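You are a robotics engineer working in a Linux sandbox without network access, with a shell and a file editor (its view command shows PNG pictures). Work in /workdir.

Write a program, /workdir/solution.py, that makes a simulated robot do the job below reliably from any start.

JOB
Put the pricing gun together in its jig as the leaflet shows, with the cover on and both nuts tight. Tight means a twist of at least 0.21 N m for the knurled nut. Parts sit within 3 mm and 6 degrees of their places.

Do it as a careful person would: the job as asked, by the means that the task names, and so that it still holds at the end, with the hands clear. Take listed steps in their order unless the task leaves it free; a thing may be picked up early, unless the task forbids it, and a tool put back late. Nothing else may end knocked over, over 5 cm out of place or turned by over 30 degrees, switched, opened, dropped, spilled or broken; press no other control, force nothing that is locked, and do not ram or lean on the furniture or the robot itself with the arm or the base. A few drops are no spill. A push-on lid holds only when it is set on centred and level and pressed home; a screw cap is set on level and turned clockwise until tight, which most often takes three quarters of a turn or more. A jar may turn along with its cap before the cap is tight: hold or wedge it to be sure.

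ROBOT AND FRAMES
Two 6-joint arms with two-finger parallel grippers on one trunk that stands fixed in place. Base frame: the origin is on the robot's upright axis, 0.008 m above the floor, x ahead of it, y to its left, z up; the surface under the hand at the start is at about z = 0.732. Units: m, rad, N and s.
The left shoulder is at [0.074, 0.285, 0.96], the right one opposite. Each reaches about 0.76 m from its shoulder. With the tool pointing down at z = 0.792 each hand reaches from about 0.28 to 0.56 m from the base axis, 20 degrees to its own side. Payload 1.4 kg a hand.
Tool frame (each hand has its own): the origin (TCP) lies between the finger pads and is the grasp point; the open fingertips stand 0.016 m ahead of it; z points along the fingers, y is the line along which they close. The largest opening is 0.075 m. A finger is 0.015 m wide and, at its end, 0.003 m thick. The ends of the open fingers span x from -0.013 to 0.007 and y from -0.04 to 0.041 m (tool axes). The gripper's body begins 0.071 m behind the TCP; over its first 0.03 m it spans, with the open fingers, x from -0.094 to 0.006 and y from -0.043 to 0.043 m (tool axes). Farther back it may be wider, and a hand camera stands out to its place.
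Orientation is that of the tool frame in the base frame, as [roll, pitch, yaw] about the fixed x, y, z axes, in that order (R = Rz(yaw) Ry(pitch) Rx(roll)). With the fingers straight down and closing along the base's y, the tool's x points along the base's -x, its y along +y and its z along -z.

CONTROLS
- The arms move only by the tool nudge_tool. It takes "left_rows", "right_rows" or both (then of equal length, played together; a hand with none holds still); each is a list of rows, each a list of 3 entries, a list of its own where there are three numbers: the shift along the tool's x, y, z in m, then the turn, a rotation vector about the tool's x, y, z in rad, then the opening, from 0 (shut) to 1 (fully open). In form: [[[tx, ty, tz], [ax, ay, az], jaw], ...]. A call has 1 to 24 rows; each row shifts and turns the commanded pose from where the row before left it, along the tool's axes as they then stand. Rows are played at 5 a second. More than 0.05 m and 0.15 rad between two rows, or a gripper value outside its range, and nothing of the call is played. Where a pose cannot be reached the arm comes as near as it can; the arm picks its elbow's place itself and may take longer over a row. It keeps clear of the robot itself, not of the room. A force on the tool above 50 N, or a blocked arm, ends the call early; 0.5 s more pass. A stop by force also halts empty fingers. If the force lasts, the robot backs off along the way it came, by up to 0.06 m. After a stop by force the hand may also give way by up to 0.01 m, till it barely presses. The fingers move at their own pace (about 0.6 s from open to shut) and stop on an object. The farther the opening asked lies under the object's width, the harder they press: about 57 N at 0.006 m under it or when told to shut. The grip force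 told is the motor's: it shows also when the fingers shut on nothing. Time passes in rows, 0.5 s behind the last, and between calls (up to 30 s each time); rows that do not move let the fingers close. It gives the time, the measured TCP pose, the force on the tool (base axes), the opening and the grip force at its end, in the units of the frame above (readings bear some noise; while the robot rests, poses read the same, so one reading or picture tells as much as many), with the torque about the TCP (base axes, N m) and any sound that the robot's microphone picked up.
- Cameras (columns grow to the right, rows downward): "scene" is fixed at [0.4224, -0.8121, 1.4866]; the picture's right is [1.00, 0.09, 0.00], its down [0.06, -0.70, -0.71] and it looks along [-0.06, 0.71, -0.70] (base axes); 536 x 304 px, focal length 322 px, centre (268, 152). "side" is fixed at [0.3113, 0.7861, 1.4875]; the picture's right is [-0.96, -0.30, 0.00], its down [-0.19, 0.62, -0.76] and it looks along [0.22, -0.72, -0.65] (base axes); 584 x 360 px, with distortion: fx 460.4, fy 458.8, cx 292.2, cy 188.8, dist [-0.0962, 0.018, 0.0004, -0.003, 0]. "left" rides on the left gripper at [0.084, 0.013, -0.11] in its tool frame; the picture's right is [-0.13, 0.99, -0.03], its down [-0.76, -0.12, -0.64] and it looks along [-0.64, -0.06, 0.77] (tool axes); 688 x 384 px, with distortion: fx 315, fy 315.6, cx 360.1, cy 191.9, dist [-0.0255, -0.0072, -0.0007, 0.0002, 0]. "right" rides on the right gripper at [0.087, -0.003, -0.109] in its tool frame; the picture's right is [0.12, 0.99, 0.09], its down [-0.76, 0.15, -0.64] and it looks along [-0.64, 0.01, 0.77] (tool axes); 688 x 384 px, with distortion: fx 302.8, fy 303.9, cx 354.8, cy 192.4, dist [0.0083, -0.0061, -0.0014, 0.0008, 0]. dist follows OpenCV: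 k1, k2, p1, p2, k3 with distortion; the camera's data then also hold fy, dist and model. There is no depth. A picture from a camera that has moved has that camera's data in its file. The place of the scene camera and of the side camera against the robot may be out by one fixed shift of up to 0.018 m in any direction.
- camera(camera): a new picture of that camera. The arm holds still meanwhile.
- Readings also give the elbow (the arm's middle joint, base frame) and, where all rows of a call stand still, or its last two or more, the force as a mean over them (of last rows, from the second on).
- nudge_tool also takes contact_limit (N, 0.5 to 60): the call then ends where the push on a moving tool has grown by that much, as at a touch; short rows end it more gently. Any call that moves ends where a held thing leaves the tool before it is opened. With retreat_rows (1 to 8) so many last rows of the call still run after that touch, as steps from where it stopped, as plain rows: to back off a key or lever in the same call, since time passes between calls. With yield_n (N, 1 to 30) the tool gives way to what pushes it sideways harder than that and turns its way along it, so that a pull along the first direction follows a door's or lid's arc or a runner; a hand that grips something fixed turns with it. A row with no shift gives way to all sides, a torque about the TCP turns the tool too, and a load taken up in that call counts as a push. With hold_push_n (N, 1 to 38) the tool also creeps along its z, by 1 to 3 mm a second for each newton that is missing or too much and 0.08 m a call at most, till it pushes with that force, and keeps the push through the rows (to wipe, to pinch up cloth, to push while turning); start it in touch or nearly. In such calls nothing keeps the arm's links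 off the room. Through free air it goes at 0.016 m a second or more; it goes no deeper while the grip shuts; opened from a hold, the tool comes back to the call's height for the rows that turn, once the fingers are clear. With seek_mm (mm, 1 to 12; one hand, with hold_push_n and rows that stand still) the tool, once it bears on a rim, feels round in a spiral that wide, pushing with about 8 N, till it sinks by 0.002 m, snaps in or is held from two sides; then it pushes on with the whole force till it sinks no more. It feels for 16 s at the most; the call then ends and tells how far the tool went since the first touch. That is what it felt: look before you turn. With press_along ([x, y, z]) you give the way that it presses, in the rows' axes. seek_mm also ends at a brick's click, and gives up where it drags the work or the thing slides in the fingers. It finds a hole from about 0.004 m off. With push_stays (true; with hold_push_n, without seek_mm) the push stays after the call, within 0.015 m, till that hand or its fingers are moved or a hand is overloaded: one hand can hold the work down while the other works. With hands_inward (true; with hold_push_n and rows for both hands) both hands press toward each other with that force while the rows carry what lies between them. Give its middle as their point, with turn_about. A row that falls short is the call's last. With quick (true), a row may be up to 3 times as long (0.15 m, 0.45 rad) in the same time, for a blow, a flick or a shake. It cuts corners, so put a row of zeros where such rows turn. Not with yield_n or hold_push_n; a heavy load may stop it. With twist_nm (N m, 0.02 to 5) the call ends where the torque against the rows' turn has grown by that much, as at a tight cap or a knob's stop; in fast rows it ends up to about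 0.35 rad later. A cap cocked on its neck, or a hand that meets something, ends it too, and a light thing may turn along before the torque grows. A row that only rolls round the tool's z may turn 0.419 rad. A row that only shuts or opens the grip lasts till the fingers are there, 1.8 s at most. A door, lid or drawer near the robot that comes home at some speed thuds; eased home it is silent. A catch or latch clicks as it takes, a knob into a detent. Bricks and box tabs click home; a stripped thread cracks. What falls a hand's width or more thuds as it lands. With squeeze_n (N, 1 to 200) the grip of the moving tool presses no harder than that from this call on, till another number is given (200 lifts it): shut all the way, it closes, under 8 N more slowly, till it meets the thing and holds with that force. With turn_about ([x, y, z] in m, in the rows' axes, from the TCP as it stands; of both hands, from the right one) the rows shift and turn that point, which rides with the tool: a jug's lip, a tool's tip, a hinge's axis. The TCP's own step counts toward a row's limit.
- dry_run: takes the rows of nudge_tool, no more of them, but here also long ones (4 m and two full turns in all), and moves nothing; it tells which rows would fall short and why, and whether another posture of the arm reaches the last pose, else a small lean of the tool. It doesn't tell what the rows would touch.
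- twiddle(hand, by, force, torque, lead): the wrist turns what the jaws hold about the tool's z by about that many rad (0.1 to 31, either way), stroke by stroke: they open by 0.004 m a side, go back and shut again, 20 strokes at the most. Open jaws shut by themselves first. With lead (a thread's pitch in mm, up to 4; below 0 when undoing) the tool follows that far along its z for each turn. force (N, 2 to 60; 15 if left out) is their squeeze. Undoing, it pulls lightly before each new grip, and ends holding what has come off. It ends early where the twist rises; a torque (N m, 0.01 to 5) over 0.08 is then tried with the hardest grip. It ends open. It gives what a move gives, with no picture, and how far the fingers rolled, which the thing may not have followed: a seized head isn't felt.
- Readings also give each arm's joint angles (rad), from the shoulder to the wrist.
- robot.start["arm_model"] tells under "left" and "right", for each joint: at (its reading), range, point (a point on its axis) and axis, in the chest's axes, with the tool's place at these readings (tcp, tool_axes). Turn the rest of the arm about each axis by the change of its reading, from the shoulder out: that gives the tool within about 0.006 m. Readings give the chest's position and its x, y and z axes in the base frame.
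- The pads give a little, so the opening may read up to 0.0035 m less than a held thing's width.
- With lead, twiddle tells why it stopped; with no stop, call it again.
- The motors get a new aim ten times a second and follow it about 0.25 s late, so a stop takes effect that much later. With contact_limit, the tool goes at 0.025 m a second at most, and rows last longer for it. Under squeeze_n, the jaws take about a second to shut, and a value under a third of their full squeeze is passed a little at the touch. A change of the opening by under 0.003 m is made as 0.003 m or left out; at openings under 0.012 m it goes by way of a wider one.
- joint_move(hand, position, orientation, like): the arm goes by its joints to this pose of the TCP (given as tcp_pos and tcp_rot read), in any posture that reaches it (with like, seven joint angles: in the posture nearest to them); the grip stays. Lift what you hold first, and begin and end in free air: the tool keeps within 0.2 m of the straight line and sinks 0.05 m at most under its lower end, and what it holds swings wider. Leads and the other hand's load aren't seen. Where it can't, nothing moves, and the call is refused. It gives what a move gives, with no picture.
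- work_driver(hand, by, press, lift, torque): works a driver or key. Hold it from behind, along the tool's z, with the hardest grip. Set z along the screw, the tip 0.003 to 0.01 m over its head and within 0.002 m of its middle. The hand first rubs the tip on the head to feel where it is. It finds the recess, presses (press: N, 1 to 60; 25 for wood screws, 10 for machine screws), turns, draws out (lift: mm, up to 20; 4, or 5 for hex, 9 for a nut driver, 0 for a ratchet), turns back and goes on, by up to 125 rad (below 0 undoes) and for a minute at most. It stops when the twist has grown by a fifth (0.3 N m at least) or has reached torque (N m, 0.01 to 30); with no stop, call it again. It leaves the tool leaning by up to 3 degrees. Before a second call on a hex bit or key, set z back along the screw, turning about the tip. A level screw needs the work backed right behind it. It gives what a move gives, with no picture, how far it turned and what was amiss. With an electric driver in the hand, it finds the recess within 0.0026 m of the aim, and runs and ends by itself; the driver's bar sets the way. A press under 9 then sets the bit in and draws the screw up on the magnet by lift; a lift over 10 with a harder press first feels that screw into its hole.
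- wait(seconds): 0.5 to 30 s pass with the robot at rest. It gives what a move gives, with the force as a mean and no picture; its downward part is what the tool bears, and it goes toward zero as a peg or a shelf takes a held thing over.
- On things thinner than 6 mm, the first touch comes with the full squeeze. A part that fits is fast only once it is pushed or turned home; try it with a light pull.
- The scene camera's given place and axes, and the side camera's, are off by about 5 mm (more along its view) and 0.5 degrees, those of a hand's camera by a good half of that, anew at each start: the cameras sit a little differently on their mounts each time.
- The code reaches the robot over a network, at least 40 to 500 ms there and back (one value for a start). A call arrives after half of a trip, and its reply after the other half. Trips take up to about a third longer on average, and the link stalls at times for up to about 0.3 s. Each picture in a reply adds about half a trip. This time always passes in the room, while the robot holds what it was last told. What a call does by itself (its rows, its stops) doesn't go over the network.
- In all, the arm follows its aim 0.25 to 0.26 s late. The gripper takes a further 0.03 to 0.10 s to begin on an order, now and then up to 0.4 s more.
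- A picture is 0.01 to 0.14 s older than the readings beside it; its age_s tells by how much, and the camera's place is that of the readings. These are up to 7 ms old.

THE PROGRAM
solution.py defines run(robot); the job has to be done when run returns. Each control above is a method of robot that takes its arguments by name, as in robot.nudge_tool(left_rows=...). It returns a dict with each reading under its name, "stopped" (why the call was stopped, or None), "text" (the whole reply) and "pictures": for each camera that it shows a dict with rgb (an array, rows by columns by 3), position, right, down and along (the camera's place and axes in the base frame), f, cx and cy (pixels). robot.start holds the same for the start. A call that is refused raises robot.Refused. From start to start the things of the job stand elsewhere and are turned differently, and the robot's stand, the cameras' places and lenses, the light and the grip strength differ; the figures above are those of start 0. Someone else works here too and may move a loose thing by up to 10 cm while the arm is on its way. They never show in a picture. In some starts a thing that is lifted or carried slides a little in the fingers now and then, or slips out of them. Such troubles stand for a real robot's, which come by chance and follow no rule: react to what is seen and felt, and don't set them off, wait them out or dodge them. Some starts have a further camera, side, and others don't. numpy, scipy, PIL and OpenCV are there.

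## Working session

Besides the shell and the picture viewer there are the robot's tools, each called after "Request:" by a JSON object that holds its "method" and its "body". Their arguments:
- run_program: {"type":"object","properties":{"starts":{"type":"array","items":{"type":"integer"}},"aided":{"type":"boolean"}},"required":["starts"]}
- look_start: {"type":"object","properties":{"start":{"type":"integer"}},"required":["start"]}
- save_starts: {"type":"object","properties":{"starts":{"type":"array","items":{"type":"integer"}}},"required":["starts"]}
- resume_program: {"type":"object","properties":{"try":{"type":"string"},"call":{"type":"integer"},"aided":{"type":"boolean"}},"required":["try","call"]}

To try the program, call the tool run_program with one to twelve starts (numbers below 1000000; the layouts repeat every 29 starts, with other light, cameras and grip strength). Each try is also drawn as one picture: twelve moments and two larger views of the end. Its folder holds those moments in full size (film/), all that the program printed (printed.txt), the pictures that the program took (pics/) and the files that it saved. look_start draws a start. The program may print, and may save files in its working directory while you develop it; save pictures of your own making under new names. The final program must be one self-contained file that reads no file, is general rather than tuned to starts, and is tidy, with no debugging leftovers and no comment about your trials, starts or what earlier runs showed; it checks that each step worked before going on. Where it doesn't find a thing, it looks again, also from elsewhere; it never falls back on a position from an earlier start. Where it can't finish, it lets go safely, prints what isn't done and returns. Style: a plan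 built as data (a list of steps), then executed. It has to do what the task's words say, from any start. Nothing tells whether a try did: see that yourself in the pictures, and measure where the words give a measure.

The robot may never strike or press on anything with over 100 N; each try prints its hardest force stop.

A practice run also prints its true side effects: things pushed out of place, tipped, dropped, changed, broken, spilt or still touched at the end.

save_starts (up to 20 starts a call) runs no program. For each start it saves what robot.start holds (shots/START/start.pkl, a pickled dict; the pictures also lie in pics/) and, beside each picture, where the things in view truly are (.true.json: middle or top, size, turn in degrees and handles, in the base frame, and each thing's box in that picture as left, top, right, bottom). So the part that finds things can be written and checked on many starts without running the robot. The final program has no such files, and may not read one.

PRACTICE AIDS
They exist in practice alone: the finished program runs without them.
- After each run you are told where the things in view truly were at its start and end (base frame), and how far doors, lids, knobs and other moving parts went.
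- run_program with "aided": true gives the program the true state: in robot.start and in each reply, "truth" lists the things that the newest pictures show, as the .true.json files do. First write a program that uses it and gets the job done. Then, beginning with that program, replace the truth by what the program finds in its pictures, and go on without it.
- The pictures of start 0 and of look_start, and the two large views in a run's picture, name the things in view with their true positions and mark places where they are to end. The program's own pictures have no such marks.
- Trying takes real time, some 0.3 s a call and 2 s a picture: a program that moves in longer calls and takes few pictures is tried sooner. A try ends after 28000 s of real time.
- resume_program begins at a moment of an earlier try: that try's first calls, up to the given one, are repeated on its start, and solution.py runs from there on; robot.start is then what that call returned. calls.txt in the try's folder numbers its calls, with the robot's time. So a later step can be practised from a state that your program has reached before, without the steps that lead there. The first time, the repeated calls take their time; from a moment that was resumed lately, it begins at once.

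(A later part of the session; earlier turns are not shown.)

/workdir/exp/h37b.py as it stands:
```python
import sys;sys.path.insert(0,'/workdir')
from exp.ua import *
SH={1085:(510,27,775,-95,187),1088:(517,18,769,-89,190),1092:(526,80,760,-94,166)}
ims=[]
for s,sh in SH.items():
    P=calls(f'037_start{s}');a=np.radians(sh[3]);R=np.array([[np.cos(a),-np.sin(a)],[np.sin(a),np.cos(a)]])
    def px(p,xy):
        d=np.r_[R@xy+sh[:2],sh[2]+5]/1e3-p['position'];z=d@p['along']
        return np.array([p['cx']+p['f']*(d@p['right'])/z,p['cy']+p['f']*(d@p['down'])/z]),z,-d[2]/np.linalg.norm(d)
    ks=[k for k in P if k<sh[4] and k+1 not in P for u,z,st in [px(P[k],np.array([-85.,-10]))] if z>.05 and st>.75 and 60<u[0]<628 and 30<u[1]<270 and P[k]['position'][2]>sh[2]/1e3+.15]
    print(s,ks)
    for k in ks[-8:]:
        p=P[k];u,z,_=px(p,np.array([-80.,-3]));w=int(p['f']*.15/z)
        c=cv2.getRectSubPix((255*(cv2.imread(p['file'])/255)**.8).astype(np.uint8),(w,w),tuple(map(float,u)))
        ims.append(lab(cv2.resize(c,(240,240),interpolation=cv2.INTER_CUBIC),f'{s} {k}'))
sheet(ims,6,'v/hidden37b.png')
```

View /workdir/v/hidden37b.png

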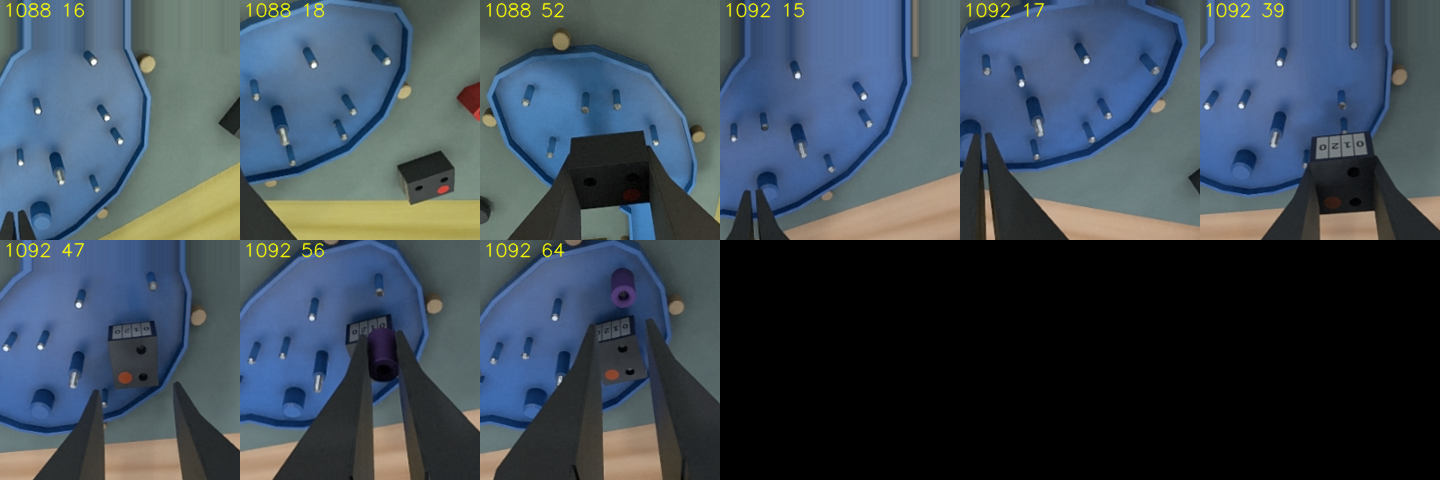

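```bash
cd /workdir && export OMP_NUM_THREADS=1; sed -i 's/,1092:(526,80,760,-94,166)//; s/st>.75/st>.55/; s/30<u\[1\]<270/20<u[1]<290/; s/+.15\]/+.125]/; s/ks\[-8:\]/ks[-9:]/' exp/h37b.py && python exp/h37b.py
```

```text
1085 [6, 15, 17, 22, 24, 26, 51, 64, 97, 105, 163, 165, 170, 172, 178, 181]
1088 [6, 16, 18, 23, 26, 28, 52, 62, 90, 98, 152, 159]
```

View /workdir/v/hidden37b.png

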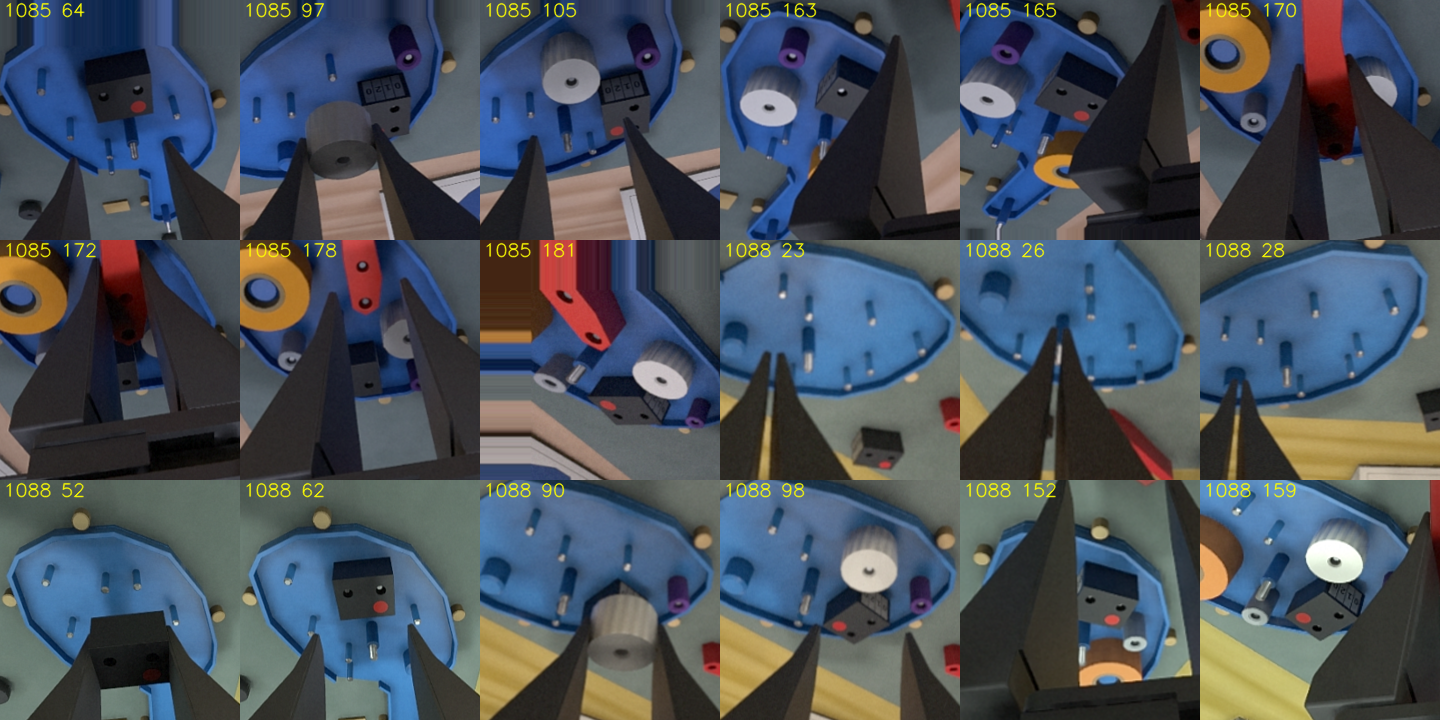

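```bash
cd /workdir && cmp solution.py runs/037_start1092/solution.py && echo same; head -22 solution.py; grep -nE "open\(|pickle|truth|imread|imwrite|np\.load|np\.save|DEV|note\(|sleep|[Tt]rial|start [0-9]" solution.py; python -m pyflakes solution.py 2>&1 | head
```

```text
same
"""Puts the pricing gun together in its jig.

The hand cameras find the shell and the parts by fitting their edges. The shell also serves as the landmark
on which both arms are calibrated. PLAN, at the end, lists the steps; each checks its own result and is
tried again if that is not as it should be.
"""

from itertools import cycle, islice

import cv2
import numpy as np
from scipy import ndimage
from scipy.spatial.transform import Rotation

MM = 1e-3
DEG = np.pi / 180
UP = np.array([0.0, 0.0, 1.0])
SIDES = {"left": 1, "right": -1}


# ---------------------------------------------------------------- poses

python3.13: No module named pyflakes
```

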